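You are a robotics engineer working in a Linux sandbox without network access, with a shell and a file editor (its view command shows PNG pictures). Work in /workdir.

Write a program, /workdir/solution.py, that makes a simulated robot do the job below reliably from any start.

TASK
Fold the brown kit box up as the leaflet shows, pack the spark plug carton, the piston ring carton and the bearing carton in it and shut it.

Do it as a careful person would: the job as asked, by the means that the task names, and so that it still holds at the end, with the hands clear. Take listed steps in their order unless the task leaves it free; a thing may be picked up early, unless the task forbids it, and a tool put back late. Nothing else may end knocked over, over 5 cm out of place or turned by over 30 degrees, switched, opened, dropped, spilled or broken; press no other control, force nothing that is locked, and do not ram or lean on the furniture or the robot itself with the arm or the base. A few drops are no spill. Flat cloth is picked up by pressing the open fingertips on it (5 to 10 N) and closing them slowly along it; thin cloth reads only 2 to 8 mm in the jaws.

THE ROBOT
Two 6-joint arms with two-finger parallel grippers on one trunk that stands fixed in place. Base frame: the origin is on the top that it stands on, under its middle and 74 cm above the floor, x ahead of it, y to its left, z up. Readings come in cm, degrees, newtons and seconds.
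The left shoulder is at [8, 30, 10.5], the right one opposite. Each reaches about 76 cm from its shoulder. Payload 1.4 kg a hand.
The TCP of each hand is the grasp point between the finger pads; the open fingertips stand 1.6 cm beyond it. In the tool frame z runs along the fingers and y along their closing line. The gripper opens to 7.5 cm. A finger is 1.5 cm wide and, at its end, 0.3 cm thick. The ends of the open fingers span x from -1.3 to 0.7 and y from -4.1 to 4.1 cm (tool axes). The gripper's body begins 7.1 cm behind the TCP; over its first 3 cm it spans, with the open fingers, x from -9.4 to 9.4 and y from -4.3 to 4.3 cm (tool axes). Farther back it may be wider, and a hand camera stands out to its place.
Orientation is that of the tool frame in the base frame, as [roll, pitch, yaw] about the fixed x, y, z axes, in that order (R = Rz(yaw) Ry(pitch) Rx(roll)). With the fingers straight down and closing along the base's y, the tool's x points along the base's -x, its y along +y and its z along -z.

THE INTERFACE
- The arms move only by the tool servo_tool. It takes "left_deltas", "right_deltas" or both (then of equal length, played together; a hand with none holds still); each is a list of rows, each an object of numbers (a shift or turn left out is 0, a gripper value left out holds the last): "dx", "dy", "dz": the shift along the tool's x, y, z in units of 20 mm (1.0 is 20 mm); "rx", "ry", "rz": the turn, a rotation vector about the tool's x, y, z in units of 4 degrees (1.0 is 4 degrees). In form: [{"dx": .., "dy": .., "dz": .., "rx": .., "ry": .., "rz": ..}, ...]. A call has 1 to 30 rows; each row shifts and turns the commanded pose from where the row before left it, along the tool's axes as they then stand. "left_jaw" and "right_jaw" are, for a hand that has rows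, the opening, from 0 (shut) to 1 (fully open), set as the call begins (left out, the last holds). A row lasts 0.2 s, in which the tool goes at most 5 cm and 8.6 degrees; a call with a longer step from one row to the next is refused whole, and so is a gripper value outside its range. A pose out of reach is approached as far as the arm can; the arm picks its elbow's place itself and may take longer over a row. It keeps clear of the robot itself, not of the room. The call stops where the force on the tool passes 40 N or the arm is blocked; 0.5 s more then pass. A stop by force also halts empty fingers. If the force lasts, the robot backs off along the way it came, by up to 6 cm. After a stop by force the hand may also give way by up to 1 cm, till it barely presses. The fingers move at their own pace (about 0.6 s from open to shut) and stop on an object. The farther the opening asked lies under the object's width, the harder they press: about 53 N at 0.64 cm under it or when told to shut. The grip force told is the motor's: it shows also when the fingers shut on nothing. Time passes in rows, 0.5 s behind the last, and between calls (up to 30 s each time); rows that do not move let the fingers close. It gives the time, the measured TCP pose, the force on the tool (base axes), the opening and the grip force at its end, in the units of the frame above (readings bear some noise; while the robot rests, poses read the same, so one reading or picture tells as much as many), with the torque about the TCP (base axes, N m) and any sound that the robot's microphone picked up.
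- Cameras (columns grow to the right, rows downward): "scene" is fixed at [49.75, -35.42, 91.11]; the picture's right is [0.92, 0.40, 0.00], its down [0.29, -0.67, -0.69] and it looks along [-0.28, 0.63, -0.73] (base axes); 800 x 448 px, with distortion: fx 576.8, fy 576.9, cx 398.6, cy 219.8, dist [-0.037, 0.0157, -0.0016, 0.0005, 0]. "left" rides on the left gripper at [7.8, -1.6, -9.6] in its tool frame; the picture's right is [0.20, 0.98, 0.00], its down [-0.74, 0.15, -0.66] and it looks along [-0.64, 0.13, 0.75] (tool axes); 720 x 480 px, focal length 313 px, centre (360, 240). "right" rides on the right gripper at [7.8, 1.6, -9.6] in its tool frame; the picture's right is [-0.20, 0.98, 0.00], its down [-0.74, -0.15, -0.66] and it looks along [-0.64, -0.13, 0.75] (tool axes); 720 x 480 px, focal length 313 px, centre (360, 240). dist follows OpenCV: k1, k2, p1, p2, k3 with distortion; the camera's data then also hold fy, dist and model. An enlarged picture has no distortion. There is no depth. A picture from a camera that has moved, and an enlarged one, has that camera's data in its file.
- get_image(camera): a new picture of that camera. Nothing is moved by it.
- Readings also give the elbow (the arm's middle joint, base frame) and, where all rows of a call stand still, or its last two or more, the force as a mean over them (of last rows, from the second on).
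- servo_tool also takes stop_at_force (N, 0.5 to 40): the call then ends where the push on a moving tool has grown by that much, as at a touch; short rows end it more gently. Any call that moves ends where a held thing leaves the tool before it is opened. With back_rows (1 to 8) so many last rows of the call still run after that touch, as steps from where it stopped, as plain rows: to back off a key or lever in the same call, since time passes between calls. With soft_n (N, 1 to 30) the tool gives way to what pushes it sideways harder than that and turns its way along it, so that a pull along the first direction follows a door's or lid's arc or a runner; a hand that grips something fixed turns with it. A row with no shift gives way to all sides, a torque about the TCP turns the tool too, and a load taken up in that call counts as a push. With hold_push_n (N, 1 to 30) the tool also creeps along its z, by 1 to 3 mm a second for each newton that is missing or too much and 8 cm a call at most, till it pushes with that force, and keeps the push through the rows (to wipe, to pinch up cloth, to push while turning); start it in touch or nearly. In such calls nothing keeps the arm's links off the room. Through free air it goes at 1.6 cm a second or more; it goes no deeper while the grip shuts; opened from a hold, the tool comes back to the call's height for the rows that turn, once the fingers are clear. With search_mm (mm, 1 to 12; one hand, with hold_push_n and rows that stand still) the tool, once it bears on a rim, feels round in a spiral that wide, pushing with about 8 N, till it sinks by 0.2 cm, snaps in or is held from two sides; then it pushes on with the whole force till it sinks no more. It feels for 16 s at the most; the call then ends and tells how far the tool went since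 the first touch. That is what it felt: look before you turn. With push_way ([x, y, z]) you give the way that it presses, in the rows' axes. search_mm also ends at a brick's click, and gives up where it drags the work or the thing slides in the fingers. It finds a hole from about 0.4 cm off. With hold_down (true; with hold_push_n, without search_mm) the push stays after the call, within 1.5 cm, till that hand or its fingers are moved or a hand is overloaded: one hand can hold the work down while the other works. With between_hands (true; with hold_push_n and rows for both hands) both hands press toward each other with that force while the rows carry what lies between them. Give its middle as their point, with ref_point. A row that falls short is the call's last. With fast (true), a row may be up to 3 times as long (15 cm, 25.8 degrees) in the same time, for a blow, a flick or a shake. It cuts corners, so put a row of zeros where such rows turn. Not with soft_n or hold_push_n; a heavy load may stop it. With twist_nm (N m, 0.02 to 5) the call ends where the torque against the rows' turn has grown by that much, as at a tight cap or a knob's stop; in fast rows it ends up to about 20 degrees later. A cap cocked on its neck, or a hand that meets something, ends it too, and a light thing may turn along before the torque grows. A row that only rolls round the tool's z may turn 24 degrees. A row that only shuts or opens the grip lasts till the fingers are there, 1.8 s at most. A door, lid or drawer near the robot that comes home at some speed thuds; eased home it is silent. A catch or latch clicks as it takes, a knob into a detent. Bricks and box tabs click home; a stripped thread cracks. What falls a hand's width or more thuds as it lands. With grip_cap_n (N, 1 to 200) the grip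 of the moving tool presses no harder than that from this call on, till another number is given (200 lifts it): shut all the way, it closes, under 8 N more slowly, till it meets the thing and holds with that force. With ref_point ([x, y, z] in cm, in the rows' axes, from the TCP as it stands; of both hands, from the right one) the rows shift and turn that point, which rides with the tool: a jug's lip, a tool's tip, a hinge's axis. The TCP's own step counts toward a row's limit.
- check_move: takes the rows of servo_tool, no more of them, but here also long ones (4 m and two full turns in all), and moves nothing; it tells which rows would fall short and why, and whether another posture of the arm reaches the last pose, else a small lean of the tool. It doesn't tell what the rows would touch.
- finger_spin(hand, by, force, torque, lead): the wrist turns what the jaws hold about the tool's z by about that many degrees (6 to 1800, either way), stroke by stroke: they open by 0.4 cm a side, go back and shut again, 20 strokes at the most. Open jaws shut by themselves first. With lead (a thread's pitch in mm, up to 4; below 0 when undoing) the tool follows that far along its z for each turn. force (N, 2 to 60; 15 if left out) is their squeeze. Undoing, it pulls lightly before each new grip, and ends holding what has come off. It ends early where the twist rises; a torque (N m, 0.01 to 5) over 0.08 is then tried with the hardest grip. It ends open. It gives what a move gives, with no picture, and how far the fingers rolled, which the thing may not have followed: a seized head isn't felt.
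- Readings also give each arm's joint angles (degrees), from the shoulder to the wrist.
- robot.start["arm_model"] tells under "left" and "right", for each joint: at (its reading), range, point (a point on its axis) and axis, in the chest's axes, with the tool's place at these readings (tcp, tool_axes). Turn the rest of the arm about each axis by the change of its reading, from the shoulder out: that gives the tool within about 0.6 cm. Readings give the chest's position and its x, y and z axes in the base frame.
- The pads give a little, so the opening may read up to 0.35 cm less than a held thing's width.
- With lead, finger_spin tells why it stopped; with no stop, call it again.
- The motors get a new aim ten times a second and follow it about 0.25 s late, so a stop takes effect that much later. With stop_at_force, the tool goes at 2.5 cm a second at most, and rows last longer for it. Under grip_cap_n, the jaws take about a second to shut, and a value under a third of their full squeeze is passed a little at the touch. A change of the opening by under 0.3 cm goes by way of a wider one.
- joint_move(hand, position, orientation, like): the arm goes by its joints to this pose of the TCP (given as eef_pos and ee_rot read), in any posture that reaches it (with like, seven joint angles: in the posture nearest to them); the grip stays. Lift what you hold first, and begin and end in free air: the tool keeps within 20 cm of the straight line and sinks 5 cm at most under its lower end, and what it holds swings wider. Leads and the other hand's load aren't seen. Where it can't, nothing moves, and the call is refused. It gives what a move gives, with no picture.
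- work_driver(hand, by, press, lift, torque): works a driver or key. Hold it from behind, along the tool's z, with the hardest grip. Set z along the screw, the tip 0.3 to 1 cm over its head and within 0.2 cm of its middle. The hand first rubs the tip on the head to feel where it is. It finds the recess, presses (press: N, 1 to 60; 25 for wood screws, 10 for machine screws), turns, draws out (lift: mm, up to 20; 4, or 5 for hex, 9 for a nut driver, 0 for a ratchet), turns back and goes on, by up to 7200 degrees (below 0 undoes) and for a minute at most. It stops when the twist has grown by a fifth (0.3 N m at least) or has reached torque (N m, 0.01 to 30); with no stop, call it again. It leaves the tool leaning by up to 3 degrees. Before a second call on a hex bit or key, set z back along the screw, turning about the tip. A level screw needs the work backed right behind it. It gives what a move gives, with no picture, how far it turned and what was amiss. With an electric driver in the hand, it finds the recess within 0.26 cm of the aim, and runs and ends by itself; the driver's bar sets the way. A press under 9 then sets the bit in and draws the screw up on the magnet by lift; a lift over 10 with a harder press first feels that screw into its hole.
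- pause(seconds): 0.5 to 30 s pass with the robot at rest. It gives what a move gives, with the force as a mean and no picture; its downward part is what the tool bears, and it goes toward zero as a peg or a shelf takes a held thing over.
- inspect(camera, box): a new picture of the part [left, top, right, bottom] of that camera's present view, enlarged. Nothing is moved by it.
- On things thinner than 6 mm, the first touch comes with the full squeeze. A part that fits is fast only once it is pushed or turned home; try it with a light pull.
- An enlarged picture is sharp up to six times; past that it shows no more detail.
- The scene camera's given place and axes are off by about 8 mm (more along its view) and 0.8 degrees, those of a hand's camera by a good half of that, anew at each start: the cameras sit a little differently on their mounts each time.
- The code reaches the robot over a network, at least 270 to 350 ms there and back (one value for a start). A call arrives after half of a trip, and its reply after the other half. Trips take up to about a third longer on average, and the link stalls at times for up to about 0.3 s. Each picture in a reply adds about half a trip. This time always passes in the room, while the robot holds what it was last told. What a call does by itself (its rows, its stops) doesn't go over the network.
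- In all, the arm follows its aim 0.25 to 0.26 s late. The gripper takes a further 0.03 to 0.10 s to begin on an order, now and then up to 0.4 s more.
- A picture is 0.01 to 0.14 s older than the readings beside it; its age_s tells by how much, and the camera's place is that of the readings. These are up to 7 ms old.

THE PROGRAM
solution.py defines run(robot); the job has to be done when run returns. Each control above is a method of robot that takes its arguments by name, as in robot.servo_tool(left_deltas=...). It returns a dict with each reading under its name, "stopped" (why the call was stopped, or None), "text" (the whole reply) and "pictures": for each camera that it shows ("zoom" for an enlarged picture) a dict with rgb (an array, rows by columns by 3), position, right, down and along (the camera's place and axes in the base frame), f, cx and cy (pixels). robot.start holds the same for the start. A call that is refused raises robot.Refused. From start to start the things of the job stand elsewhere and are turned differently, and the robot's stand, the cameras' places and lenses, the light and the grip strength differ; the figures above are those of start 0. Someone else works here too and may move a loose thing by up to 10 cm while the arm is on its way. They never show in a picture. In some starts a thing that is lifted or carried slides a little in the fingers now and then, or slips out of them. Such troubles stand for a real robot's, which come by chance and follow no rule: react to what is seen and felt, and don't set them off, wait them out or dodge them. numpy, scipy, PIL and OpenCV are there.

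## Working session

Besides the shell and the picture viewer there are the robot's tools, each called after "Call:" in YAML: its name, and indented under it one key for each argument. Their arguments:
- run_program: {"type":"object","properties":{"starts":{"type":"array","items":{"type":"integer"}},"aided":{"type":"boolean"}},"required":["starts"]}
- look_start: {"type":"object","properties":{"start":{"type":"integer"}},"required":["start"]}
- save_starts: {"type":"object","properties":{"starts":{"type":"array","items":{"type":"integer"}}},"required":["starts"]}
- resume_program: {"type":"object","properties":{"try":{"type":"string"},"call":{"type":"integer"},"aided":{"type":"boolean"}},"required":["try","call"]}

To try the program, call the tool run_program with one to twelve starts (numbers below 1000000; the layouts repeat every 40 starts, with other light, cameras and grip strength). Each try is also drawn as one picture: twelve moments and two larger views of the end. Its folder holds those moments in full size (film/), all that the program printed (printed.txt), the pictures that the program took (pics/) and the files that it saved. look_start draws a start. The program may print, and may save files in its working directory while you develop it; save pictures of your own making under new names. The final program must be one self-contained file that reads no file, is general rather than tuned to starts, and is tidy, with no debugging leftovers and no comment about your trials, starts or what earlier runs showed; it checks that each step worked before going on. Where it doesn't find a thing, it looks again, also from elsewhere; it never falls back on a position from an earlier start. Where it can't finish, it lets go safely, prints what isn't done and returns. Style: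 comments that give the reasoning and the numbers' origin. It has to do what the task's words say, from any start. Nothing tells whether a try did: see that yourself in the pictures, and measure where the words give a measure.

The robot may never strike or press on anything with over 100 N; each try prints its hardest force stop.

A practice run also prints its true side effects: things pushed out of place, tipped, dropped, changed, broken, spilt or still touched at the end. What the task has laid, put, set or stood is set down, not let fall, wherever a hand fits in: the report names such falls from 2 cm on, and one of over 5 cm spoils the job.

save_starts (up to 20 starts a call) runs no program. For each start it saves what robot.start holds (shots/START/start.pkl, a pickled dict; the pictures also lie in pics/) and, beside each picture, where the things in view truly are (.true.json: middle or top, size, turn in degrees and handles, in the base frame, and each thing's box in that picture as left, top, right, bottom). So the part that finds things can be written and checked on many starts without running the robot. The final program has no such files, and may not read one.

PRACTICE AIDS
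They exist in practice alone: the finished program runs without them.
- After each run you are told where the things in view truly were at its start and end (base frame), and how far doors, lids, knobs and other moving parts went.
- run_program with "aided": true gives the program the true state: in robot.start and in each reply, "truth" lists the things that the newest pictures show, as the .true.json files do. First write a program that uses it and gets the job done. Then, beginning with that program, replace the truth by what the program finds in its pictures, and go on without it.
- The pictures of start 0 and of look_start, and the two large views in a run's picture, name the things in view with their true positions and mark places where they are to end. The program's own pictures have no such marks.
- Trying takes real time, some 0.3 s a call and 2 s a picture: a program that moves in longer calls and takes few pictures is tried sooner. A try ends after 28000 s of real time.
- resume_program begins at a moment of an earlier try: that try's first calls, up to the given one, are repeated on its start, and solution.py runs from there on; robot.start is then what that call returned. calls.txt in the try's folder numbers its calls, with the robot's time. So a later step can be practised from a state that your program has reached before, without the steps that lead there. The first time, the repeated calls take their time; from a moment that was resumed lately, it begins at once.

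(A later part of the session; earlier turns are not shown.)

```bash
cd /workdir && cat src/f_job.py src/g_run.py
```

```text
# ---------------------------------------------------------------- the job

FLIPS = (1, -1)
ORIGIN = (0, 0, 0)
SIDES, WINGS = ("left side", "right side"), ("left lid wing", "right lid wing")
# A script, the ways to put the hands to the box for it, and the angles that it should leave.
Task = namedtuple("Task", "script ways outcome")
AMPLE = 3.5  # room that still suffices when the box comes to lie 2 cm or 5 degrees off
# The pole and the arms' feet; only flat card passes under them.
POSTS = vec((0, 0), *choices([5], (-36, -30, -24, 24, 30, 36)))
# Where each carton goes on the box's floor, and the heading along which the jaws close there. All keep
# 1 cm or more from one another and from where the lid's wings and flap come down.
BERTHS = {"spark plug carton": (0, 3.6, 90), "piston ring carton": (-3.4, -1.4, 0), "bearing carton": (3.5, -1.1, 0)}


def frames_of(places):
    x, y, yaw = np.reshape(places, (-1, 3)).T
    return np.array([[cos(yaw), -sin(yaw), 0 * x, x], [sin(yaw), cos(yaw), 0 * x, y],
                     [0 * x, 0 * x, 1 + 0 * x, 0 * x], [0 * x, 0 * x, 0 * x, 1 + 0 * x]]).transpose(2, 0, 1)


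def is_near(place, goal, distance, turn):
    return np.hypot(*(goal - place)[:2]) < distance and abs(wrap(goal[2] - place[2])) < turn


def holds(tilts, spots):
    """The ways to put a hand to a thing, the plainest first."""
    return [(hand, flip, tilt, spot) for tilt, spot, hand, flip in choices(tilts, spots, HANDS, FLIPS)]


def roomiest(script, ways, frame=np.eye(4), *card):
    """The first way to play a script that has ample room, else the one with the most; and that room."""
    best = (ways[0], -np.inf)
    for way in ways:
        if (room := script_room(script(*way), [frame], *card)[0]) > best[1]:
            best = (way, room)
        if room > 2.5:
            break
    return best


def slide_way(thing, goal, turn, low, high):
    """Places that lead a thing to goal, drawn in where it would reach beyond the least or the greatest x and y."""
    shift = (goal - thing.place)[:2]
    way = thing.place + np.linspace(0, 1, 3 + int(np.hypot(*shift) / 4 + abs(turn) / 10))[:, None] * (*shift, turn)
    reach = frames_of(way)[:, :2, :3] @ np.vstack(thing.at(ORIGIN).pieces()).T
    way[1:-1, :2] = np.clip(way[:, :2], low - reach.min(2), high - reach.max(2))[1:-1]
    return way


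def tray_way(tray, goal):
    return slide_way(tray, goal, wrap(goal[2] - tray.place[2]), (12, -99), (FAR_LIMIT, 99))


def drag_ways(box, places):
    """A pressed panel resists being turned, the less the farther it slides meanwhile. So the best spots
    for the fingertips are those with the longest way; they must also be clear of edges that stand up."""
    spots = vec(*choices((-8.5, 8.5), (-7, 0, 7)), *choices((-7, 7), [20]), *choices([0], (-12, 0, 10, 17, 24)))
    spots = spots[np.linalg.norm(spots[:, None] - box.standing()[:, :2], axis=2).min(1, initial=99) > 9.5]
    tracks = frames_of(places)[:, :2] @ np.insert(spots, [2, 2], (0, 1), 1).T
    lengths = np.linalg.norm(np.diff(tracks[:8], axis=0), axis=1).sum(0)
    order = [index for index in np.argsort(-lengths) if lengths[index] > 0.4 * lengths.max()]
    return [way for spot in spots[order] for way in holds((0, 15, -15), [tuple(spot)])]


def attempts(count, complaint):
    yield from range(count)
    raise Trouble(complaint)


def edge_spots(name):
    """Where along its crease a panel has a straight edge for the fingers, clear of the inner wall's tabs."""
    reach = 0.5 if "wing" in name else 1.8 if name == "inner wall" else 3
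    return 0, -reach, reach


def pinching(name):
    return Task(partial(pinch_up, name=name), holds((0, -10, 10), edge_spots(name)), {name: 24})


def creasing(name, top, rest):
    """A side that is folded far over bends its ears back against the bench."""
    ears = {ear: -18 for ear in FOLDS if PANELS[ear][0] == name and top > 135}
    ways = holds((0, -12, 12, -20, 20), edge_spots(name))
    return Task(partial(crease_over, name=name, top=top), ways, {name: rest, **ears})


class Job:
    def __init__(self, arms, eyes):
        self.arms, self.eyes = arms, eyes
        self.box = self.tray = self.tray_home = self.cartons = self.tray_hand = None
        self.wary, self.failures = True, Counter()

    # ------------------------------------------------------------ looking and acting

    def look(self, *outcomes, places=()):
        """Finds the box after a step that should have left it with one of these sets of angles, or at one of these places."""
        guesses = [*map(self.box.folded, outcomes), *map(self.box.at, places), self.box]
        self.keep_above(guesses)
        self.box = self.eyes.find_box(guesses, outcomes[0] if outcomes else ())
        self.keep_above([self.box])

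    def keep_above(self, boxes):
        self.arms.safe_height = max(9, *(box.edge_points()[:, 2].max() + 2.5 for box in boxes))

    def check_unmoved(self, hand):
        """Someone may have moved the box while the hand was on its way. After an alarm it is looked for
        with care, so the next check is left out."""
        self.wary = not self.wary or self.eyes.glance(hand, self.box) is not None
        if not self.wary:
            raise Trouble("the box is no longer where it was")

    def play(self, steps, frame=np.eye(4), away=HANDS, check=False):
        """Plays steps in a frame; the hands that are away travel there first. Tells whether all went through."""
        arms, away, leader = self.arms, set(away), steps[0].hand
        aims = [postures(step.aims, [frame], step.hand)[0] if step.aims else [] for step in steps]
        try:
            if away:
                own = np.vstack([q for step, q in zip(steps, aims) if step.hand == leader and step.aims])
                gap = arms_gap({leader: own, OTHER[leader]: arms.posture(OTHER[leader])}).min()
                if gap < 5 or arms.route(leader, tool_pose(own[0], leader))[1] < 1:
                    arms.park(OTHER[leader])
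            for step, q in zip(steps, aims):
                hand = step.hand
                way = [tool_pose(each, hand) for each in q]
                if hand in away:
                    away.remove(hand)
                    arms.travel(hand, way[0], step.jaw)
                    if check and hand == leader:
                        self.check_unmoved(hand)
                arms.move(hand, way, step.jaw, step.grip, step.step, still=step.still)
                if step.exact:
                    arms.settle(hand)
        except Trouble as trouble:
            print("Backing off:", trouble)
            arms.back_off()
            return False
        return True

    def untried(self, ways, purpose):
        """The ways that have failed least at this."""
        least = min(self.failures[way, purpose] for way in ways)
        return [way for way in ways if self.failures[way, purpose] == least]

    def work(self, task, *other_outcomes):
        """Does a task in the best of its ways, and looks at what came of it."""
        purpose = tuple(task.outcome.items())
        way = self.make_room(task._replace(ways=self.untried(task.ways, purpose)))
        played = self.play(task.script(self.box.at(ORIGIN), *way), self.box.frame, check=True)
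        self.look(task.outcome, *other_outcomes)
        short = any(self.box.angles[name] < 0.75 * angle for name, angle in task.outcome.items() if angle > 20)
        self.failures[way, purpose] += self.wary and (short or not played)

    def slide(self, script, ways, places, check=True):
        """Slides a thing through as many of these places as one hold lasts. Gives where it may have got to."""
        ways = self.untried(ways, "slide")
        for count in np.unique(np.geomspace(2, len(places), 8).round().astype(int))[::-1]:
            sliding = partial(script, frames=frames_of(places[:count]))
            way, room = roomiest(sliding, ways)
            if room > 1.5:
                break
        if self.play(sliding(*way), check=check):
            return places[[count - 1]]
        self.failures[way, "slide"] += 1
        return places[[count // 2, count - 1]]

    # ------------------------------------------------------------ making room

    def clear_at(self, box, places, margin, slack=0):
        """Whether the box would lie clear of the robot and the leaflet at each place, and by margin of the tray."""
        outline = box.at(ORIGIN).edge_points()[::6]
        points = np.einsum("fij,nj->fni", frames_of(places)[:, :3], np.insert(outline, 3, 1, 1))
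        at_post = (np.linalg.norm(points[:, :, None, :2] - POSTS, axis=3).min(2) < 7 - min(slack, 2)) & (outline[:, 2] > 0.7)
        return ~((self.tray.distance(points) < margin) | at_post | (points[..., 0] > FAR_LIMIT + min(slack, 1))).any(1)

    def box_way(self, goal, turn):
        side = SIDE[self.tray_hand]
        near, far = sorted((side * (min(side * self.tray.pieces()[0][:, 1]) - 2.5), -99 * side))
        return slide_way(self.box, goal, turn, (-8, near), (FAR_LIMIT - 0.1, far))

    def way_to(self, goal):
        """The better of the two ways round to goal, after the count of its places that are not clear."""
        turn = wrap(goal[2] - self.box.place[2])
        turns = [turn] + [turn - np.copysign(360, turn)] * int(abs(turn) > 120)
        ways = [self.box_way(goal, turn) for turn in turns]
        return min(((np.sum(~self.clear_at(self.box, way, 1)[2:]), way) for way in ways), key=first)

    def move_box(self, goal):
        """Slides the box by a side that stands, or else under the fingertips, for as long as it comes nearer."""
        for attempt in range(8):
            before, box, places = self.box.place, self.box.at(ORIGIN), self.way_to(goal)[1]
            if walls := [name for name in SIDES if box.angles[name] > 50]:
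                ends = self.slide(partial(slide_box, box), holds((0, 20, -20), walls), places)
            else:
                ends = self.slide(drag, drag_ways(box, places), places)
            self.look(places=ends)
            if is_near(self.box.place, goal, 3, 7) or len(ends) == 1 and is_near(self.box.place, before, 0.7, 2):
                return

    def move_tray(self, goal):
        for attempt in range(6):
            if is_near(self.tray.place, goal, 2, 8):
                return
            tray = self.tray
            cartons = np.vstack([carton.pieces(7)[0] for carton in self.cartons.values()])
            ways = holds((0, 12, -12), choices((6.3, -6.3), (0, -7, 7), [0]) + choices([0], (12.3, -12.3), [90]))
            rooms = [finger_room(slide_tray(*way, [tray.frame] * 2)[1].aims[0].pose, 3.2, cartons) for way in ways]
            ways = [way for way, room in zip(ways, rooms) if room >= min(0.6, np.median(rooms))]
            end = self.slide(slide_tray, ways, tray_way(tray, goal), check=False)[0]
            self.tray = self.eyes.find_block(tray.at(end))
            for name, carton in self.cartons.items():
                if tray.distance(carton.frame[:3, 3]) < 0:
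                    self.cartons[name] = carton.at(place_of(self.tray.frame @ np.linalg.inv(tray.frame) @ carton.frame))
        if not is_near(self.tray.place, goal, 4, 20):
            raise Trouble("the tray does not go where it should")

    def rooms_at(self, box, task, places):
        """The room that the best way to do a task has, with the box at each of these places."""
        rooms = np.zeros(len(places))
        for way in task.ways:
            short = rooms < AMPLE
            room = script_room(task.script(box, *way), frames_of(places[short]), box.standing(task.outcome))
            rooms[short] = np.maximum(rooms[short], room)
        return rooms

    def station(self, tasks, around):
        """The place for the box that gives the arms most room for one task after another, and lies nearest."""
        boxes = list(itertools.accumulate((task.outcome for task in tasks), Box.folded, initial=self.box.at(ORIGIN)))
        places = vec(*choices(range(16, 35, 2), range(-24, 25, 2), range(-180, 180, 8)))
        costs = np.hypot(*(places - around).T[:2]) / 40 + abs(wrap(places[:, 2] - around[2])) / 120
        best = (-np.inf, self.box.place)
        for near in np.array_split(np.argsort(costs), 20):
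            if best[0] > AMPLE - costs[near[0]]:
                break
            near = near[np.all([self.clear_at(box, places[near], 4.5) for box in boxes], 0)]
            worth = AMPLE - costs[near]
            for box, task in zip(boxes, tasks):
                near, worth = near[worth > best[0]], worth[worth > best[0]]
                worth = np.minimum(worth, self.rooms_at(box, task, places[near]) - costs[near])
            for index in np.argsort(-worth)[:4]:
                best = max(best, (worth[index] - self.way_to(places[near[index]])[0] / 2, places[near[index]]), key=first)
        return best[1]

    def make_room(self, task):
        """The best way to do a task, after moving the box to where the arms have room for it."""
        for attempt in range(6):
            box = self.box.at(ORIGIN)
            way, room = roomiest(partial(task.script, box), task.ways, self.box.frame, box.standing(task.outcome))
            if room > 1.5 / (1 + attempt) and self.clear_at(box, [self.box.place], 3.5 / (1 + attempt), attempt)[0]:
                return way
            if not is_near(self.box.place, goal := self.station([task], self.box.place), 1.2, 2.5):
                self.move_box(goal)
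        raise Trouble("there is no room for the arms")

    # ------------------------------------------------------------ the steps

    def clear_bench(self):
        """The hands can work together only in the middle, so the tray is slid aside for the while,
        crosswise before one arm. That arm gets the box's front, which is the shorter end."""
        self.box, self.tray, self.cartons = self.eyes.find_all()
        self.tray_hand = "left" if self.tray.place[1] > self.box.place[1] else "right"
        side, yaw = SIDE[self.tray_hand], self.tray.place[2]
        if min(self.tray.pieces()[0][:, 1] * side) < 23:
            self.tray_home = self.tray.place
            self.move_tray(vec(29.5, 31 * side, yaw + wrap(90 - yaw, 180)))
            self.look()
        first_side = self.far_first(SIDES)[0]
        self.move_box(self.station([pinching(first_side), creasing(first_side, 112, 62)], vec(22, 0, self.box.place[2])))
        self.box = self.eyes.find_box([self.box], count=8)

    def lift_edge(self, name):
        for attempt in attempts(6, f"the {name} does not come off the bench"):
            if self.box.angles[name] + (name == "inner wall") * self.box.angles["wall top"] > 19 - max(0, 2 * attempt - 2):
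                return
            self.work(pinching(name))

    def fold_panel(self, name, top, rest):
        """One hold cannot turn from under a flat panel to far beyond upright, so a first fold goes to 112 degrees only."""
        for attempt in attempts(6, f"the {name} does not stay up"):
            self.lift_edge(name)
            if self.box.angles[name] < 45:
                self.work(creasing(name, 112, 62))
            if self.box.angles[name] >= 45 and top > 112:
                self.work(creasing(name, top, rest))
            if self.box.angles[name] > rest - 5 - 2 * attempt:
                return

    def far_first(self, names):
        """The arms have most room at the side of the box that is turned away from them."""
        return sorted(names, key=lambda name: -self.box.crease(name)[0, 3])

    def set_side(self, name, least, most):
        """A crease rests anywhere within some 10 degrees, and springs back by 3 from where it is led."""
        now = self.box.angles[name]
        if not least <= now <= most:
            angle = most + 1 if now < least else most - 5
            self.work(Task(partial(set_wall, name=name, angle=angle), holds((0, 20, -20, 35, -35), [0]), {name: most - 2}))

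    def raise_sides(self):
        for side in self.far_first(SIDES):
            self.fold_panel(side, 155, 89)
            # The inner wall's edge can be pinched up only while there is little in the hand's way.
            self.lift_edge("inner wall")

    def fold_ear(self, name, top):
        side, ways = PANELS[name][0], choices(HANDS, FLIPS, (20, 35, 50))
        for attempt in attempts(5, f"the {name} does not stay in"):
            self.set_side(side, 76, 86)
            self.work(Task(partial(wipe_ear, name=name, top=top), ways, {side: 82, name: 92}))
            if self.box.angles[name] > 87 - 3 * attempt:
                return
            top += 3 * (self.box.angles[name] > 70)

    def fold_ears(self):
        for (end, top), side in choices((("back", 146), ("front", 144)), HANDS):
            self.fold_ear(f"{side} {end} ear", top)

    def lock_front(self):
        ways = [(hand, SIDE[hand], -tilt * SIDE[hand]) for tilt, hand in choices((10, 0, 20), HANDS)]
        led, creased, sprung, locked = (dict(zip(FRONT, angles)) for angles in ((45, 5, 18), (25, 62, 12), (52, 63, 30), (89.5, 84, 95)))
        for attempt in attempts(9, "the inner wall's tabs do not click into their slots"):
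            self.arms.heard = ""
            if self.box.angles["front wall"] > 80:
                self.work(Task(press_top, holds((0, 10, -10), (0, -3, 3)), locked), sprung)
            elif self.box.angles["wall top"] + self.box.angles["inner wall"] > 55:
                for name in self.far_first(SIDES):
                    self.set_side(name, 88, 93)
                self.work(Task(roll_front, ways, locked), sprung)
            elif self.box.angles["front wall"] > 30:
                self.work(Task(crease_top, holds((0, 10, -10, 20, -20), (0, -2, 2)), creased))
            else:
                self.lift_edge("inner wall")
                self.work(Task(lead_front, ways, led))
            if "click" in self.arms.heard and self.box.angles["front wall"] > 80:
                self.eyes.locked = {**locked, **dict.fromkeys((*SIDES, "left front ear", "right front ear"), 90.3)}
                self.box = self.box.folded(self.eyes.locked)
                return

    def plan_transfer(self, name):
        """A hand, its holds at the carton and at the berth, and the carton's width between the jaws."""
        carton, berth = self.cartons[name], self.box.frame @ planar(*BERTHS[name])
        edges = self.box.edge_points()
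        around = np.vstack([edges[edges[:, 2] > 1]] + [self.cartons[other].pieces(7)[0] for other in BERTHS if other != name])
        plans = []
        for hand, flip, tilt, axis, turn in choices(HANDS, FLIPS, (0, 15, -15, 30, -30), (0, 1), (0, 180)):
            width = carton.size[axis]
            ends = [Hold(carton.frame @ planar(0, 0, 90 * axis), flip, tilt), Hold(berth @ planar(0, 0, turn), flip, tilt)]
            if width < OPEN - 1.5:
                room = script_room(take(hand, ends[0], OPEN) + lay(hand, ends[1], OPEN), [np.eye(4)])[0]
                fingers = [min(1, finger_room(hold.at(0, 0, 0.5).pose, width + wider, around)) for hold, wider in zip(ends, (2, 1))]
                plans.append((min(room, 1.5) + min(room, 4) / 8 + sum(fingers) - abs(tilt) / 100, hand, *ends, width))
        return max(plans, key=first)[1:]

    def transfer(self, name):
        """Takes a carton to its berth. Tells whether it was still in the jaws when they laid it down."""
        arms, carton = self.arms, self.cartons[name]
        hand, source, berth, width = self.plan_transfer(name)
        # From just above it the camera sees the carton best, and whether it is still there.
        found = self.play(take(hand, source, OPEN)[:1]) and spot([self.eyes.picture(hand)], carton, 3, 0.3)
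        if not found:
            return False
        source.frame = found.frame @ np.linalg.inv(carton.frame) @ source.frame
        if not self.play(take(hand, source, width + 2.2)[1:], away=()) or arms.opening(hand) < 1.2:
            return False
        opening = arms.opening(hand) + 1.1
        self.play([Step(hand, [berth.at(0, 0, arms.safe_height)])])
        self.wary = not self.wary or self.eyes.glance(hand, self.box) is not None
        if arms.opening(hand) < 1.2:
            return False
        if not self.wary:
            self.play(lay(hand, source, opening))
            return False
        self.cartons[name] = found.at(place_of(berth.frame @ np.linalg.inv(source.frame) @ found.frame))
        steps = lay(hand, berth, opening)
        held = self.play(steps[:2], away=()) and arms.opening(hand) > 1.2
        return self.play(steps[2:], away=()) and held

    def is_packed(self, carton):
        """The wings come down 8.4 cm from the middle, the flap 5.6 cm before it, and the back ears stand 6.4 behind."""
        x, y, _ = apply(np.linalg.inv(self.box.frame), carton.pieces()[0]).T
        return max(abs(x)) < 7.8 and min(y) > -5.1 and max(y) < 5.8

    def pack(self, name):
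        laid = False
        for attempt in range(9):
            self.cartons[name] = self.eyes.find_block(self.cartons[name])
            if laid and self.is_packed(self.cartons[name]):
                return
            self.look()
            laid = self.transfer(name)
        if not self.is_packed(self.eyes.find_block(self.cartons[name])):
            raise Trouble("it does not come to lie in the box")

    def fold_lid_edges(self):
        """The wings must rest at over 90 degrees to pass inside the sides. The flap is folded less, since it is its
        spring against the front wall that keeps the lid shut; it is lifted first, while no wing is in the way."""
        self.lift_edge("lid flap")
        for name in self.far_first(WINGS):
            self.fold_panel(name, 158, 93)
        self.fold_panel("lid flap", 112, 52)

    def check_wings(self):
        for name in WINGS:
            self.look({name: self.box.angles[name]})
            if self.box.angles[name] < 80:
                self.fold_panel(name, 158, 93)
            if self.box.angles[name] < 90:
                self.work(Task(partial(set_wall, name=name, angle=115), holds((0, 20, -20, 35, -35), [0]), {name: 92}))

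    def swing_lid(self):
        """Raises the lid and, if it is then seen where it should be, closes it. A wing that
        lands on a side stops the lid at 41 degrees, and the box slides 3 cm instead."""
        ways = [(hand, flip, tilt, front_flip, front_tilt)
                for tilt, front_tilt, hand, flip, front_flip in choices((0, 20, -20), (0, 20, -20), HANDS, FLIPS, FLIPS)]
        way = self.make_room(Task(shut_lid, self.untried(ways, "shut"), RAISED))
        self.failures[way, "shut"] += 1
        if self.play(raise_lid(self.box.at(ORIGIN), *way), self.box.frame, check=True):
            raised = self.box.folded(RAISED)
            blocked = raised.folded({"lid": 41}).at(place_of(raised.frame @ planar(0, -3, 0)))
            self.box = self.eyes.glance(OTHER[way[0]], raised, blocked, raised.folded({"back wall": 10, "lid": 20})) or raised
            if self.box.angles["lid"] > 50:
                self.play(close_lid(self.box.at(ORIGIN), *way[:3]), self.box.frame, away=())
            elif self.box.angles["back wall"] > 50:
                self.play(lower_lid(*way[:3]), self.box.frame, away=())

    def shut(self):
        self.check_wings()
        shut, *sprung = (dict(zip(BACK, angles)) for angles in ((88, 95, 85), (85, 64, 70), (45, 20, 65), (5, 20, 60)))
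        for attempt in attempts(6, "the lid does not stay shut"):
            if self.box.angles["back wall"] + self.box.angles["lid"] > 162:  # the flap's edge is inside
                self.work(Task(press_lid, choices(HANDS, FLIPS, (0, 20, -20)), shut))
            else:
                self.swing_lid()
                self.look(shut, *sprung)
            if self.box.angles["back wall"] + self.box.angles["lid"] > 176:
                return

    def return_tray(self):
        if self.tray_home is None:
            return
        self.tray = self.eyes.find_block(self.tray)
        way = [self.tray.at(place) for place in tray_way(self.tray, self.tray_home)]
        for attempt in range(4):
            places = self.box.place - np.arange(0, 50, 2)[:, None] * Y * SIDE[self.tray_hand]
            gaps = vec(*(min(tray.distance(self.box.at(place).edge_points()).min() for tray in way) for place in places))
            if gaps[0] > 3:
                break
            self.look(places=self.slide(shove, choices(HANDS, FLIPS), places[:np.argmax(gaps > 5) + 1]))
        self.move_tray(self.tray_home)

    def steps(self):
        return [("find the things and make room", self.clear_bench),
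                ("raise the sides", self.raise_sides),
                ("fold the ears in", self.fold_ears),
                ("roll the front wall over and lock it", self.lock_front),
                ("fold the lid's wings and flap", self.fold_lid_edges),
                *((f"pack the {name}", partial(self.pack, name)) for name in BERTHS),
                ("shut the lid", self.shut),
                ("put the tray back", self.return_tray)]


def run(robot):
    arms = Arms(robot)
    steps = Job(arms, Eyes(arms)).steps()
    try:
        while steps:
            steps[0][1]()
            del steps[0]
    except (Trouble, robot.Refused) as trouble:
        print(f"Stopped: {trouble}. Not done: {'; '.join(name for name, _ in steps)}.")
        arms.back_off()
    for hand in HANDS:
        with suppress(Trouble, robot.Refused):
            arms.park(hand)
```

```bash
cd /workdir && cat src/b_box.py src/c_rig.py src/dev.py; cat x/shut.py
```

```text
# ---------------------------------------------------------------- the things

# Measured on rectified pictures of the flat blank. Its frame stands under the middle of
# the floor, with y from the front wall to the lid. The creases lie in the card's mid-plane.
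CARD = 0.3
HALF_WIDTH, HALF_DEPTH, WALL = 9.15, 6.9, 5.31


def both_halves(half):
    return half + [(-x, y) for x, y in reversed(half)]


def blank_panels():
    """name: (parent, middle of the crease, heading from the crease into the panel, outline)."""
    panels = {
        "floor": (None, (0, 0), 0, both_halves([(9.15, -6.9), (9.15, 6.9)])),
        "front wall": ("floor", (0, -6.9), -90, both_halves([(9.25, -12.21), (9.25, -6.9)])),
        "wall top": ("front wall", (0, -12.21), -90, both_halves([(8.85, -12.88), (8.85, -12.21)])),
        "inner wall": ("wall top", (0, -12.88), -90, both_halves([(8.55, -17.95), (8.82, -12.88)])),
        "back wall": ("floor", (0, 6.9), 90, both_halves([(9.15, 6.9), (9.15, 12.22)])),
        "lid": ("back wall", (0, 12.22), 90, both_halves([(8.68, 12.22), (8.68, 25.02)])),
        "lid flap": ("lid", (0, 25.02), 90, both_halves([(8.2, 25.02), (7.05, 29.5)])),
    }
    wall = vec((9.15, -6.57), (14.46, -6.57), (14.46, 6.57), (9.15, 6.57))
    ear = vec((9.4, 6.57), (14.3, 6.57), (14.3, 10.55), (13.25, 12.55), (9.4, 12.55))
    wing = vec((8.7, 12.9), (10.3, 13.7), (11.7, 15.2), (13.2, 17.8), (13.2, 22.55), (8.7, 24.3))
    for side, s in (("left", -1), ("right", 1)):
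        panels[f"{side} side"] = ("floor", (9.15 * s, 0), 90 - 90 * s, (wall * (s, 1))[::s])
        panels[f"{side} lid wing"] = ("lid", (8.68 * s, 20.2), 90 - 90 * s, (wing * (s, 1))[::s])
        for end, e in (("front", -1), ("back", 1)):
            panels[f"{side} {end} ear"] = (f"{side} side", (11.85 * s, 6.57 * e), 90 * e, (ear * (s, e))[::s * e])
    return panels


PANELS = blank_panels()
FOLDS = list(PANELS)[1:]
FRONT, BACK = ("front wall", "wall top", "inner wall"), ("back wall", "lid", "lid flap")
# A crease's frame: x into the unfolded panel, y along the crease, z to the inside of the box.
CREASES = {name: pose(rot(Z, heading), (*middle, CARD / 2)) for name, (_, middle, heading, _) in PANELS.items()}
WIDTHS = {name: max((outline - vec(*middle)) @ vec(cos(heading), sin(heading)))
          for name, (_, middle, heading, outline) in PANELS.items()}


def swung_by(names):
    """For each panel, whether it moves when one of these creases is folded."""
    swung = {None: False}
    for name, (parent, *_) in PANELS.items():
        swung[name] = name in names or swung[parent]
    return np.array([swung[name] for name in PANELS])


def within(outline, points, margin=0):
    along = np.roll(outline, -1, 0) - outline
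    outward = along[:, ::-1] * (1, -1) / np.linalg.norm(along, axis=1)[:, None]
    return (points @ outward.T < (outline * outward).sum(1) + margin).all(-1)


def edge_samples():
    """Points every 5 mm round each panel: the panel's number, the point, the way out and the crease there, or 0."""
    samples = []
    for number, (*_, outline) in enumerate(PANELS.values()):
        for start, end in zip(outline, np.roll(outline, -1, 0)):
            length = np.linalg.norm(end - start)
            outward = (end - start)[::-1] * (1, -1) / length
            for point in np.linspace(start, end, int(2 * length) + 1)[1:-1]:
                on_tab = point[1] < -17.9 and 3.1 < abs(point[0]) < 7
                crease = [max(number, other) for other, panel in enumerate(PANELS.values())
                          if within(panel[3], point + 0.05 * outward)]
                if not on_tab:
                    samples.append((number, (*point, CARD / 2, 1), (*outward, 0, 0), sum(crease)))
    return map(np.array, zip(*samples))


EDGE_PANEL, EDGE_POINT, EDGE_OUTWARD, EDGE_CREASE = edge_samples()


class Box:
    """Where the box stands (x, y, heading) and how far each crease is folded."""
    colour, level, period = "brown", CARD, 360

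    def __init__(self, place, angles=None):
        self.place = vec(*place)
        self.angles = {**dict.fromkeys(FOLDS, 0.0), **(angles or {})}
        self.frame = planar(*place)

    @cached_property
    def panels(self):
        """For each panel the pose that takes the points of the flat blank to where they are now."""
        panels = {"floor": self.frame}
        for name in FOLDS:
            fold = CREASES[name] @ pose(rot(-Y, self.angles[name])) @ np.linalg.inv(CREASES[name])
            panels[name] = panels[PANELS[name][0]] @ fold
        return panels

    def crease(self, name):
        return self.panels[PANELS[name][0]] @ CREASES[name]

    def at(self, place):
        return Box(place, self.angles)

    def folded(self, angles):
        return Box(self.place, {**self.angles, **angles})

    def pieces(self, names=PANELS):
        return [apply(self.panels[name], np.insert(PANELS[name][3], 2, CARD / 2, 1)) for name in names]

    def standing(self, but=()):
        """Points along the edges that stand off the bench, but for those that move with the named creases."""
        points = self.edge_points()[(EDGE_CREASE == 0) & ~swung_by(but)[EDGE_PANEL]]
        return points[points[:, 2] > 1.5][::4]

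    def edge_points(self, panel=EDGE_PANEL, points=EDGE_POINT):
        return np.einsum("nij,nj->ni", vec(*self.panels.values())[panel, :3], points)


class Block:
    """The tray or a carton; foot is the height that it lies at."""
    period = 90  # the turn after which it looks much the same

    def __init__(self, colour, size, place=(26, 0, 0), foot=0.3):
        self.colour, self.size, self.place, self.foot = colour, vec(*size), vec(*place), foot
        self.frame, self.level = planar(*place), foot + size[2] / 2

    def at(self, place):
        return Block(self.colour, self.size, place, self.foot)

    def pieces(self, count=2):
        steps = np.linspace(-0.5, 0.5, count)
        return [apply(self.frame, choices(steps, steps, (0, 1)) * self.size + self.foot * Z)]

    def distance(self, points):
        return (abs(apply(np.linalg.inv(self.frame), points)) - self.size / 2)[..., :2].max(-1)


TRAY = Block("black", (13, 25, 1), foot=0)
CARTONS = {"spark plug carton": Block("yellow", (8.6, 2.2, 2.2)),
           "piston ring carton": Block("blue", (5.6, 5.6, 1.7)),
           "bearing carton": Block("green", (4.4, 3.4, 2))}


# ---------------------------------------------------------------- moving


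class Trouble(Exception):
    """A move that did not go as planned; the step may be tried again."""


def wrist_terms(T, hand):
    """Bearing, distance and height of the fingertips from the arm's root; the wrist's pitch, swing and roll."""
    q, tip = joints(T, hand), apply(T, TIP * Z) - arm_root(hand) * (1, 1, 0)
    return vec(-SIDE[hand] * atan2(tip[1], tip[0]), np.hypot(*tip[:2]), tip[2], 180 - q[1:4].sum(), q[4], q[5])


def from_wrist_terms(terms, hand):
    """The pose for wrist_terms. High up the wrist cannot point down, so the fingers tip outward as needed."""
    bearing, distance, height, pitch, swing, roll = terms
    for pitch in pitch + np.arange(0, 90, 2):
        frames = link_frames(vec(0, 0, 90, 90 - pitch, swing, roll), "left")[0]
        aside = (frames[6] @ vec(0, 0, TIP, 1) - frames[5, :, 3])[1]
        heading = bearing + np.degrees(np.arcsin(np.clip(aside / distance, -1, 1)))
        axes = tool_pose(vec(heading, 0, 90, 90 - pitch, swing, roll), hand)[:3, :3]
        tip = arm_root(hand) * (1, 1, 0) + vec(distance * cos(bearing), -SIDE[hand] * distance * sin(bearing), height)
        T = pose(axes, tip - TIP * axes[:, 2])
        if joints(T, hand)[3] < JOINT_MAX[3] - 6:
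            break
    return T


def parked(hand):
    return from_wrist_terms(vec(-10, 28, 15, 10, 90, 0), hand)


def row_shares(A, B, opening, step, turn):
    """The shares of the way from A to B at which its rows end. The fingertips go down to the bench
    at 2 cm a second; at 5 the bump alone can pass the 40 N that stop a move."""
    shares = np.linspace(0, 1, 41)
    start, end = (apply(T, TIP * Z)[2] - abs(T[2, 1]) * opening / 2 for T in (A, B))
    landing = -np.diff(np.clip(start + shares * (end - start), -0.7, 1.4)) / 0.4
    plain = max(np.linalg.norm((B - A)[:3, 3]) / step, np.linalg.norm(turn_vector(A, B)) / turn, 0.1)
    rows = np.cumsum([0, *np.maximum(plain * np.diff(shares), landing)])
    return np.interp(np.linspace(0, rows[-1], int(rows[-1]) + 2)[1:], rows, shares)


def detours():
    """Bulges for a way in wrist terms, the smallest first."""
    bulges = np.random.default_rng(0).uniform((-45, -10, 0, -25, -30, -40), (20, 14, 10, 30, 30, 40), (60, 6))
    return bulges * np.linspace(0, 1, 60)[:, None] ** 0.5


class Arms:
    """Moves the hands through true poses: it allows for the arms' errors and the joints' friction."""

    def __init__(self, robot):
        self.robot, self.reply = robot, robot.start
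        self.errors = {hand: np.zeros(12) for hand in HANDS}
        self.aim = {hand: self.read_joints(hand) for hand in HANDS}
        self.sent = {hand: tool_pose(self.aim[hand], hand) for hand in HANDS}
        self.lead = {hand: np.zeros(6) for hand in HANDS}
        self.shut = dict.fromkeys(HANDS, False)
        self.heard = ""
        self.safe_height = 9

    def read_joints(self, hand):
        axes = Rotation.from_euler("xyz", self.reply[hand + "_ee_rot"], degrees=True).as_matrix()
        return joints(pose(axes, self.reply[hand + "_eef_pos"]), hand)

    def posture(self, hand):
        return joints(self.pose(hand), hand)

    def pose(self, hand):
        return true_pose(self.read_joints(hand), self.errors[hand], hand)

    def aimed(self, hand):
        return true_pose(self.aim[hand], self.errors[hand], hand)

    def opening(self, hand):
        return self.reply[hand + "_opening"]

    def height(self, hand):
        return apply(self.pose(hand), TIP * Z)[2]

    def move(self, hand, way=(), jaw=None, grip=None, step=3.0, turn=7.0, still=0):
        """Leads a hand through a list of poses, by step cm and turn degrees a row at most.
        Jaw is the opening in cm, set as the move begins."""
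        way, path = [self.aimed(hand), *(way or [self.aimed(hand)])], []
        for A, B in zip(way, way[1:]):
            path += [between(A, B, share) for share in row_shares(A, B, self.opening(hand), step, turn)]
        path += path[-1:] * still
        orders = {"grip_cap_n": grip} if grip else {}
        if jaw is not None:
            # Jaws that let go open wider than what they hold, also if that is thicker than expected.
            least = self.opening(hand) + 1 if jaw and self.shut[hand] else 0
            orders[hand + "_jaw"], self.shut[hand] = float(min(max(jaw, least) / OPEN, 1)), not jaw
        while path:
            self.reply = self.robot.servo_tool(**orders, **{hand + "_deltas": [self.row(hand, T) for T in path[:30]]})
            self.heard += self.reply["text"]
            stopped = self.reply["stopped"] or "out of reach" in self.reply["text"] and "a pose was out of reach"
            path = path[self.carry_on(stopped, OTHER[hand]) if stopped else 30:]

    def carry_on(self, stopped, resting):
        """Any stop lets both hands go slack where they are. Card that folds in the jaws can pass for a thing
        that left them; then the resting hand takes up its load again and the move goes on. Gives the rows done."""
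        aim = self.aimed(resting)
        for hand in HANDS:
            self.aim[hand], self.lead[hand] = self.read_joints(hand), np.zeros(6)
            self.sent[hand] = tool_pose(self.aim[hand], hand)
        if "left the tool" not in stopped:
            raise Trouble(stopped)
        self.move(resting, [aim])
        row = re.search(r"row (\d+)", stopped)
        return int(row[1]) - 1 if row else 30

    def row(self, hand, T):
        """The next row toward T. Each joint's aim leads by its friction lag, the way it last went."""
        q = reading_for(T, self.errors[hand], hand)
        change = np.clip(2 * (q - self.aim[hand]), -FRICTION_LAG, FRICTION_LAG)
        limit = np.maximum(FRICTION_LAG, abs(self.lead[hand]) - abs(q - self.aim[hand]) / 30)
        self.lead[hand] = np.clip(self.lead[hand] + change, -limit, limit)
        self.aim[hand], last = q, self.sent[hand]
        goal = tool_pose(q + self.lead[hand], hand)
        shift, turn = last[:3, :3].T @ (goal - last)[:3, 3], turn_vector(last, goal)
        # A row may go 5 cm and 8.6 degrees; what is over is made up in the next.
        shift, turn = shift / max(1, np.linalg.norm(shift) / 4.9), turn / max(1, np.linalg.norm(turn) / 8.5)
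        self.sent[hand] = last @ pose(rot(turn, 1), shift)
        return dict(zip(("dx", "dy", "dz", "rx", "ry", "rz"), map(float, (*shift / 2, *turn / 4))))

    def settle(self, hand):
        """Friction varies, and leaves the fingers some 3 mm off. This leads each joint on by what it lacks."""
        for attempt in range(2):
            if np.linalg.norm((self.aimed(hand) - self.pose(hand))[:3, 3]) < 0.15:
                return
            miss, lead = self.aim[hand] - self.read_joints(hand), self.lead[hand]
            needed = np.sign(miss) * np.clip((lead + miss) * np.sign(miss), 0.7 * FRICTION_LAG, 1.5)
            self.lead[hand] = np.where(abs(miss) > 0.08, needed, lead)
            self.move(hand)

    def route(self, hand, goal):
        """A way to goal, or to over it, with the fingertips at a safe height, and its room to the robot and the other arm."""
        start, end = wrist_terms(self.aimed(hand), hand), wrist_terms(goal, hand)
        other = self.posture(OTHER[hand])
        best = (-np.inf, None)
        for bulge in detours():
            count = 3 + int(max((abs(end - start) + 3 * abs(bulge)) * (2, 3, 1, 1, 1, 1))) // 18
            way = []
            for share in np.linspace(0, 1, count):
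                terms = start + share * (end - start)
                terms[2] = max(terms[2], self.safe_height)
                way.append(from_wrist_terms(terms + sin(180 * share) * bulge, hand))
            q = np.array([joints(T, hand) for T in way])
            rooms = np.minimum(own_room(q, hand), arms_gap({hand: q, OTHER[hand]: other}))
            # No way can have more room than its ends.
            room = rooms.min() + max(0, 1.5 - min(rooms[[0, -1]]))
            if room > best[0] + 0.2:
                best = (room, way)
            if room > 1.4:
                break
        return best[1], best[0]

    def travel(self, hand, goal, jaw=None):
        way, room = self.route(hand, goal)
        if room < 0:
            raise Trouble(f"the {hand} hand has no free way")
        self.move(hand, way, jaw, step=4.5, turn=8)

    def park(self, hand):
        if abs(joints(parked(hand), hand) - self.posture(hand)).max() > 5:
            self.travel(hand, parked(hand))

    def back_off(self):
        """Opens the jaws a little and draws each low hand out along its fingers, or else straight up."""
        for hand in HANDS:
            T, opening = self.pose(hand), max(3, self.opening(hand) + 1)
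            for way in (Z - 4 * T[:3, 2], 5 * Z) if self.height(hand) < self.safe_height else ():
                goal = pose(place=way) @ T
                with suppress(Trouble):
                    self.move(hand, [goal], opening, step=0.8)
                    break


# ---- development only
import pickle, builtins, time, traceback, base64, types
np.set_printoptions(precision=1, suppress=True, linewidth=200)
P = globals().get('P', {})
_out = []
def print(*a):
    if not _out: _out.append(open('out.txt', 'w'))
    builtins.print(*a, file=_out[0], flush=True)
short = lambda n: ''.join(w[0] for w in n.split()) if n != 'lid' else n
fm = lambda v, d=1: str(np.round(v, d).tolist()).replace(' ', '').replace('.0,', ',').replace('.0]', ']')
class Spy:
    def __init__(s, robot):
        s.r, s.start, s.Refused, s.truth, s.log, s.local, s.fresh, s.looks = robot, robot.start, robot.Refused, {}, [], type(robot).__name__ == 'Sim', {}, []
        s.note('start', robot.start, {})
    n = property(lambda s: len(s.log) - 1 + P.get('call', 0))
    def note(s, name, r, k):
        if 'left_eef_pos' in r: s.last = r
        s.now = {t['name'].replace('brown kit box ', ''): t for t in r.get('truth', [])}; s.truth.update(s.now); s.fresh.update(s.now if name == 'get_image' else {})
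        s.log.append(dict(name=name, read={k: v for k, v in s.last.items() if k not in ('pictures', 'truth', 'text')}, truth=s.now, pics={c: {k: v for k, v in (p or {}).items() if k != 'rgb'} for c, p in r['pictures'].items()}))
        extra = [l for l in r['text'].split('\n') if l and not l.startswith(('clock', 'left_', 'right_', 'chest', 'left joints', 'right joints', 'stops so'))]
        if extra and name == 'servo_tool': print('  !', s.n, [e[:160] for e in extra])
        return r
    def __getattr__(s, name): return lambda **k: s.note(name, getattr(s.r, name)(**k), k)
    G = np.eye(4)
    def place(s, n): t = s.truth[n]; return place_of(s.G @ planar(*t['centre'][:2], t['yaw']))
    def box(s): return Box(s.place('brown kit box'), {n: s.truth[n]['now'] for n in FOLDS if n in s.truth})
NAMES = dict(black='spares tray', yellow='spark plug carton', blue='piston ring carton', green='bearing carton')
class DevEyes(Eyes):
    def picture(e, hand):
        v = super().picture(hand); v.n = e.s.n; v.read = e.s.log[-1]['read']; v.truth = e.s.now; return v
    def match(e, view, guesses, names, spreads=(0, 12)):
        rec = dict(n=view.n, hand=view.hand, state=e.state.copy(), cov=e.covariance.copy(), guesses=[(g.place, g.angles) for g in guesses], names=list(names), spreads=spreads, read=view.read, grey=view.grey, truth=view.truth, G=e.s.G)
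        f = super().match(view, guesses, names, spreads)
        if not e.__dict__.get('quiet'):
            e.s.looks.append(dict(rec, fit=f and (f.box.place, f.box.angles, f.state))); e.tags.append(view.hand[0] + ('%d/%d' % (100 * f.borne.sum() / f.seen.sum(), f.seen.sum()) + '?' * len(doubtful(f, names)) if f else '-'))
        return f
    def search_box(e, box, views):
        e.quiet = 1; b = super().search_box(box, views); e.quiet = 0; print(e.s.n, 'search', fm(b.place)); return b
    def judge(e, b, tag, names):
        s = e.s; o = [s.n, tag, *e.tags, fm(b.place)]; e.tags = []; bad = False
        if 'brown kit box' in s.fresh:
            t = s.box(); d = b.place - t.place; d[2] = wrap(d[2]); o += ['d' + fm(d)]; bad = np.hypot(*d[:2]) > (1.2 if s.G[0, 3] else 2.5) or abs(d[2]) > 4
            for n in FOLDS:
                if n in s.fresh:
                    m = abs(b.angles[n] - t.angles[n])
                    if n in names or m > 5: o += ['%s=%.0f(%.0f)' % (short(n), b.angles[n], t.angles[n])]
                    bad |= m > (40 if n in ('wall top', 'inner wall') else 14)
            if bad:
                o += ['WRONG']
                if P.get('fix'): b = Box(t.place, {**b.angles, **{n: t.angles[n] for n in FOLDS if n in s.fresh}})
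        else: o += ['%s=%.0f' % (short(n), b.angles[n]) for n in names]
        if tag == 'look' or names or bad: print(*o)
        return b
    def find_box(e, guesses, names=(), count=1):
        e.s.fresh = {}; e.tags = []
        try: b = super().find_box(guesses, names, count)
        except Trouble as t:
            print('LOST', t, *e.tags)
            if not P.get('fix'): raise
            b = guesses[0]
        return e.judge(b, 'look', names)
    def glance(e, hand, *g):
        e.s.fresh = {}; e.tags = []; b = super().glance(hand, *g)
        if not b: print(e.s.n, 'GLANCE fails')
        return b and (e.judge(b, 'glance', BACK) if g[1:] else b)
class TrueEyes(DevEyes):
    def picture(e, hand):
        e.s.get_image(camera=hand); v = View.__new__(View); v.lens = e.lenses[hand]; v.camera = e.arms.pose(hand) @ v.lens.mount; v.free = v.lens.past_gripper(OPEN); return v
    def find_box(e, guesses, names=(), count=1):
        e.tags = []; used = {}
        for k in range(min(count, 2)): e.view_of(guesses[0].edge_points()[EDGE_CREASE == 0][::5], swung_by(names)[EDGE_PANEL[EDGE_CREASE == 0][::5]] + .15, [HANDS[k]] if count > 1 else HANDS, used)
        b = e.s.box(); print(e.s.n, 'look', fm(b.place), *['%s=%.0f' % (short(n), b.angles[n]) for n in names]); return b
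    def glance(e, hand, *g): return e.s.box()
    def find_all(e):
        e.survey(); return e.s.box(), TRAY.at(e.s.place('spares tray')), {n: c.at(e.s.place(n)) for n, c in CARTONS.items()}
class DevJob(Job):
    def make_room(j, task):
        w = super().make_room(task); script = task.script; f = getattr(script, 'func', script)
        print(j.s.n, '>', f.__name__, short(getattr(script, 'keywords', {}).get('name', '')), *w, 'room %.1f' % script_room(script(j.box.at(ORIGIN), *w), [j.box.frame], j.box.at(ORIGIN).standing(task.outcome))[0]); return w
    def move_box(j, goal): print(j.s.n, 'move box to', fm(goal)); super().move_box(goal)
    def move_tray(j, goal): print(j.s.n, 'move tray to', fm(goal)); super().move_tray(goal)
    def look(j, *a, **k):
        if j.s.local and a and list(a[0].values()) == [24]: j.s.r.fold({n: 22 for n in a[0]}, j.s.r.d.eq_active[-1])
        if 'places' in k: print(j.s.n, 'to', fm(k['places'][-1], 0))
        super().look(*a, **k); j.keep()
    def keep(j):
        e = j.eyes; j.kept[j.s.n] = dict(state=e.state.copy(), cov=e.covariance.astype('f4'), greys=dict(e.greys), lenses={h: vars(l) for h, l in e.lenses.items()}, box=(j.box.place, j.box.angles), tray=j.tray.place, home=j.tray_home, front=j.tray_hand, cartons={n: c.place for n, c in j.cartons.items()}, G=j.s.G, step=j.step)
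_spot, _run = spot, run
def run(robot):
    global spot, sag
    s = Spy(robot); K = P.get('kept') and pickle.loads(base64.b64decode(P['kept']))
    if s.local: sag = lambda q: 0
    a = Arms(s); E = TrueEyes if s.local else DevEyes
    if s.local or K:
        s.start = dict(s.start, pictures={h: dict(rgb=np.zeros((480, 720, 3)), f=313, cx=360, cy=240, position=apply(a.sent[h], (7.8, -1.6 * SIDE[h], -9.6)), **{k: a.sent[h][:3, :3] @ v for k, v in dict(right=(.2 * SIDE[h], .98, 0), down=(-.74, .15 * SIDE[h], -.66), along=(-.64, .13 * SIDE[h], .75)).items()}) for h in HANDS})
    e = E(a); j = DevJob(a, e); e.s = j.s = s; e.tags = []; j.kept = {}
    def spot(view, block, spread, *least):
        n = NAMES[block.colour]; f = block.at(s.place(n)) if s.local else _spot(view, block, spread, *least); d = ''
        if f and n in s.now and not s.local: d = f.place - s.place(n); d[2] = wrap(d[2], 90 if block.colour == 'blue' else 180); d = 'd' + fm(d)
        print(s.n, 'spot', block.colour, fm(f.place) if f else 'NONE', d, *(['z', s.now[n]['centre'][2], s.now[n].get('tilt', '')] if n in s.now else [])); return f
    if K:
        e.believe(K['state'], K['cov'].astype(float) + 1e-6 * np.eye(59)); e.greys = K['greys']; e.first_pictures = {h: [0] * 7 for h in HANDS}
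        for h in HANDS: vars(e.lenses[h]).update(K['lenses'][h])
        j.box, j.tray, j.tray_home, j.tray_hand, s.G = Box(*K['box']), TRAY.at(K['tray']), K['home'], K['front'], K['G']; j.cartons = {n: CARTONS[n].at(p) for n, p in K['cartons'].items()}; j.keep_above([j.box])
    elif P.get('first'):
        j.box, j.tray, j.cartons = e.find_all(); j.tray_hand = 'left' if j.tray.place[1] > j.box.place[1] else 'right'
    try:
        j.step = P.get('first', K['step'] if K else 0)
        if 'exp' in globals(): exp(s, a, j)
        for j.step, (name, step) in list(enumerate(j.steps()))[j.step:P.get('last', 99) + 1]:
            print('==', j.step, name, 'call', s.n, 'clock', round(s.last['clock']))
            try: step()
            except Trouble as t:
                if not P.get('go') or j.step == 0: raise
                print('TROUBLE', t); a.back_off()
            if j.step == 0 and 'brown kit box' in s.truth and not s.local: s.G = j.box.frame @ np.linalg.inv(s.box().frame); print('errors', fm(e.state[:18]), fm(e.state[18:36]))
            if s.local and s.r.__dict__.get('clicked'): s.r.d.eq_active[-3:] = True
        print('DONE')
    except Exception as t:
        print('TROUBLE', t if isinstance(t, Trouble) else '|'.join(l.strip() for l in traceback.format_exc().split('\n') if '^^' not in l)[-330:]); a.back_off()
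    finally:
        if not s.local: pickle.dump(dict(log=s.log, looks=s.looks, kept=j.kept, lenses={h: vars(l) for h, l in e.lenses.items()}, call=P.get('call', 0)), open('log.pkl', 'wb'))
    for h in HANDS:
        with suppress(Trouble): a.park(h)
    s.get_image(camera='scene')
    print('END clock', round(s.last['clock']), *['%s=%.0f' % (short(k), t['now']) for k, t in s.truth.items() if 'now' in t])
def setup():
    r=Sim(P['at'],(29.5,31*P.get('k',-1),-90),err=P.get('err',0),seed=P['n'])
    r.fold({'side':88,'ear':92,'front wall':90,'wall top':90,'inner wall':90,'wing':P.get('wing',90),'flap':60},True);r.clicked=1
    return r
def exp(s,a,j):
    r=s.r;o=r.servo_tool
    def sv(**k):
        x=o(**k);s.note('x',x,{});s.log.pop();b=s.box()
        if min(a.height(h) for h in HANDS)<14 and len(r.frames)<20 and P.get('v',1): r.snap(str(s.n+1),az=0,el=15,dist=75,at=(0,5,6));print(s.n+1,[h[0] for h in HANDS if h+'_deltas' in k],fm(b.place),s.truth['brown kit box']['tilt'],[round(b.angles[n]) for n in BACK],r.contacts())
        return x
    r.servo_tool=sv
    global attempts
    def attempts(c,t):
        yield 0
        raise Trouble(t)
```

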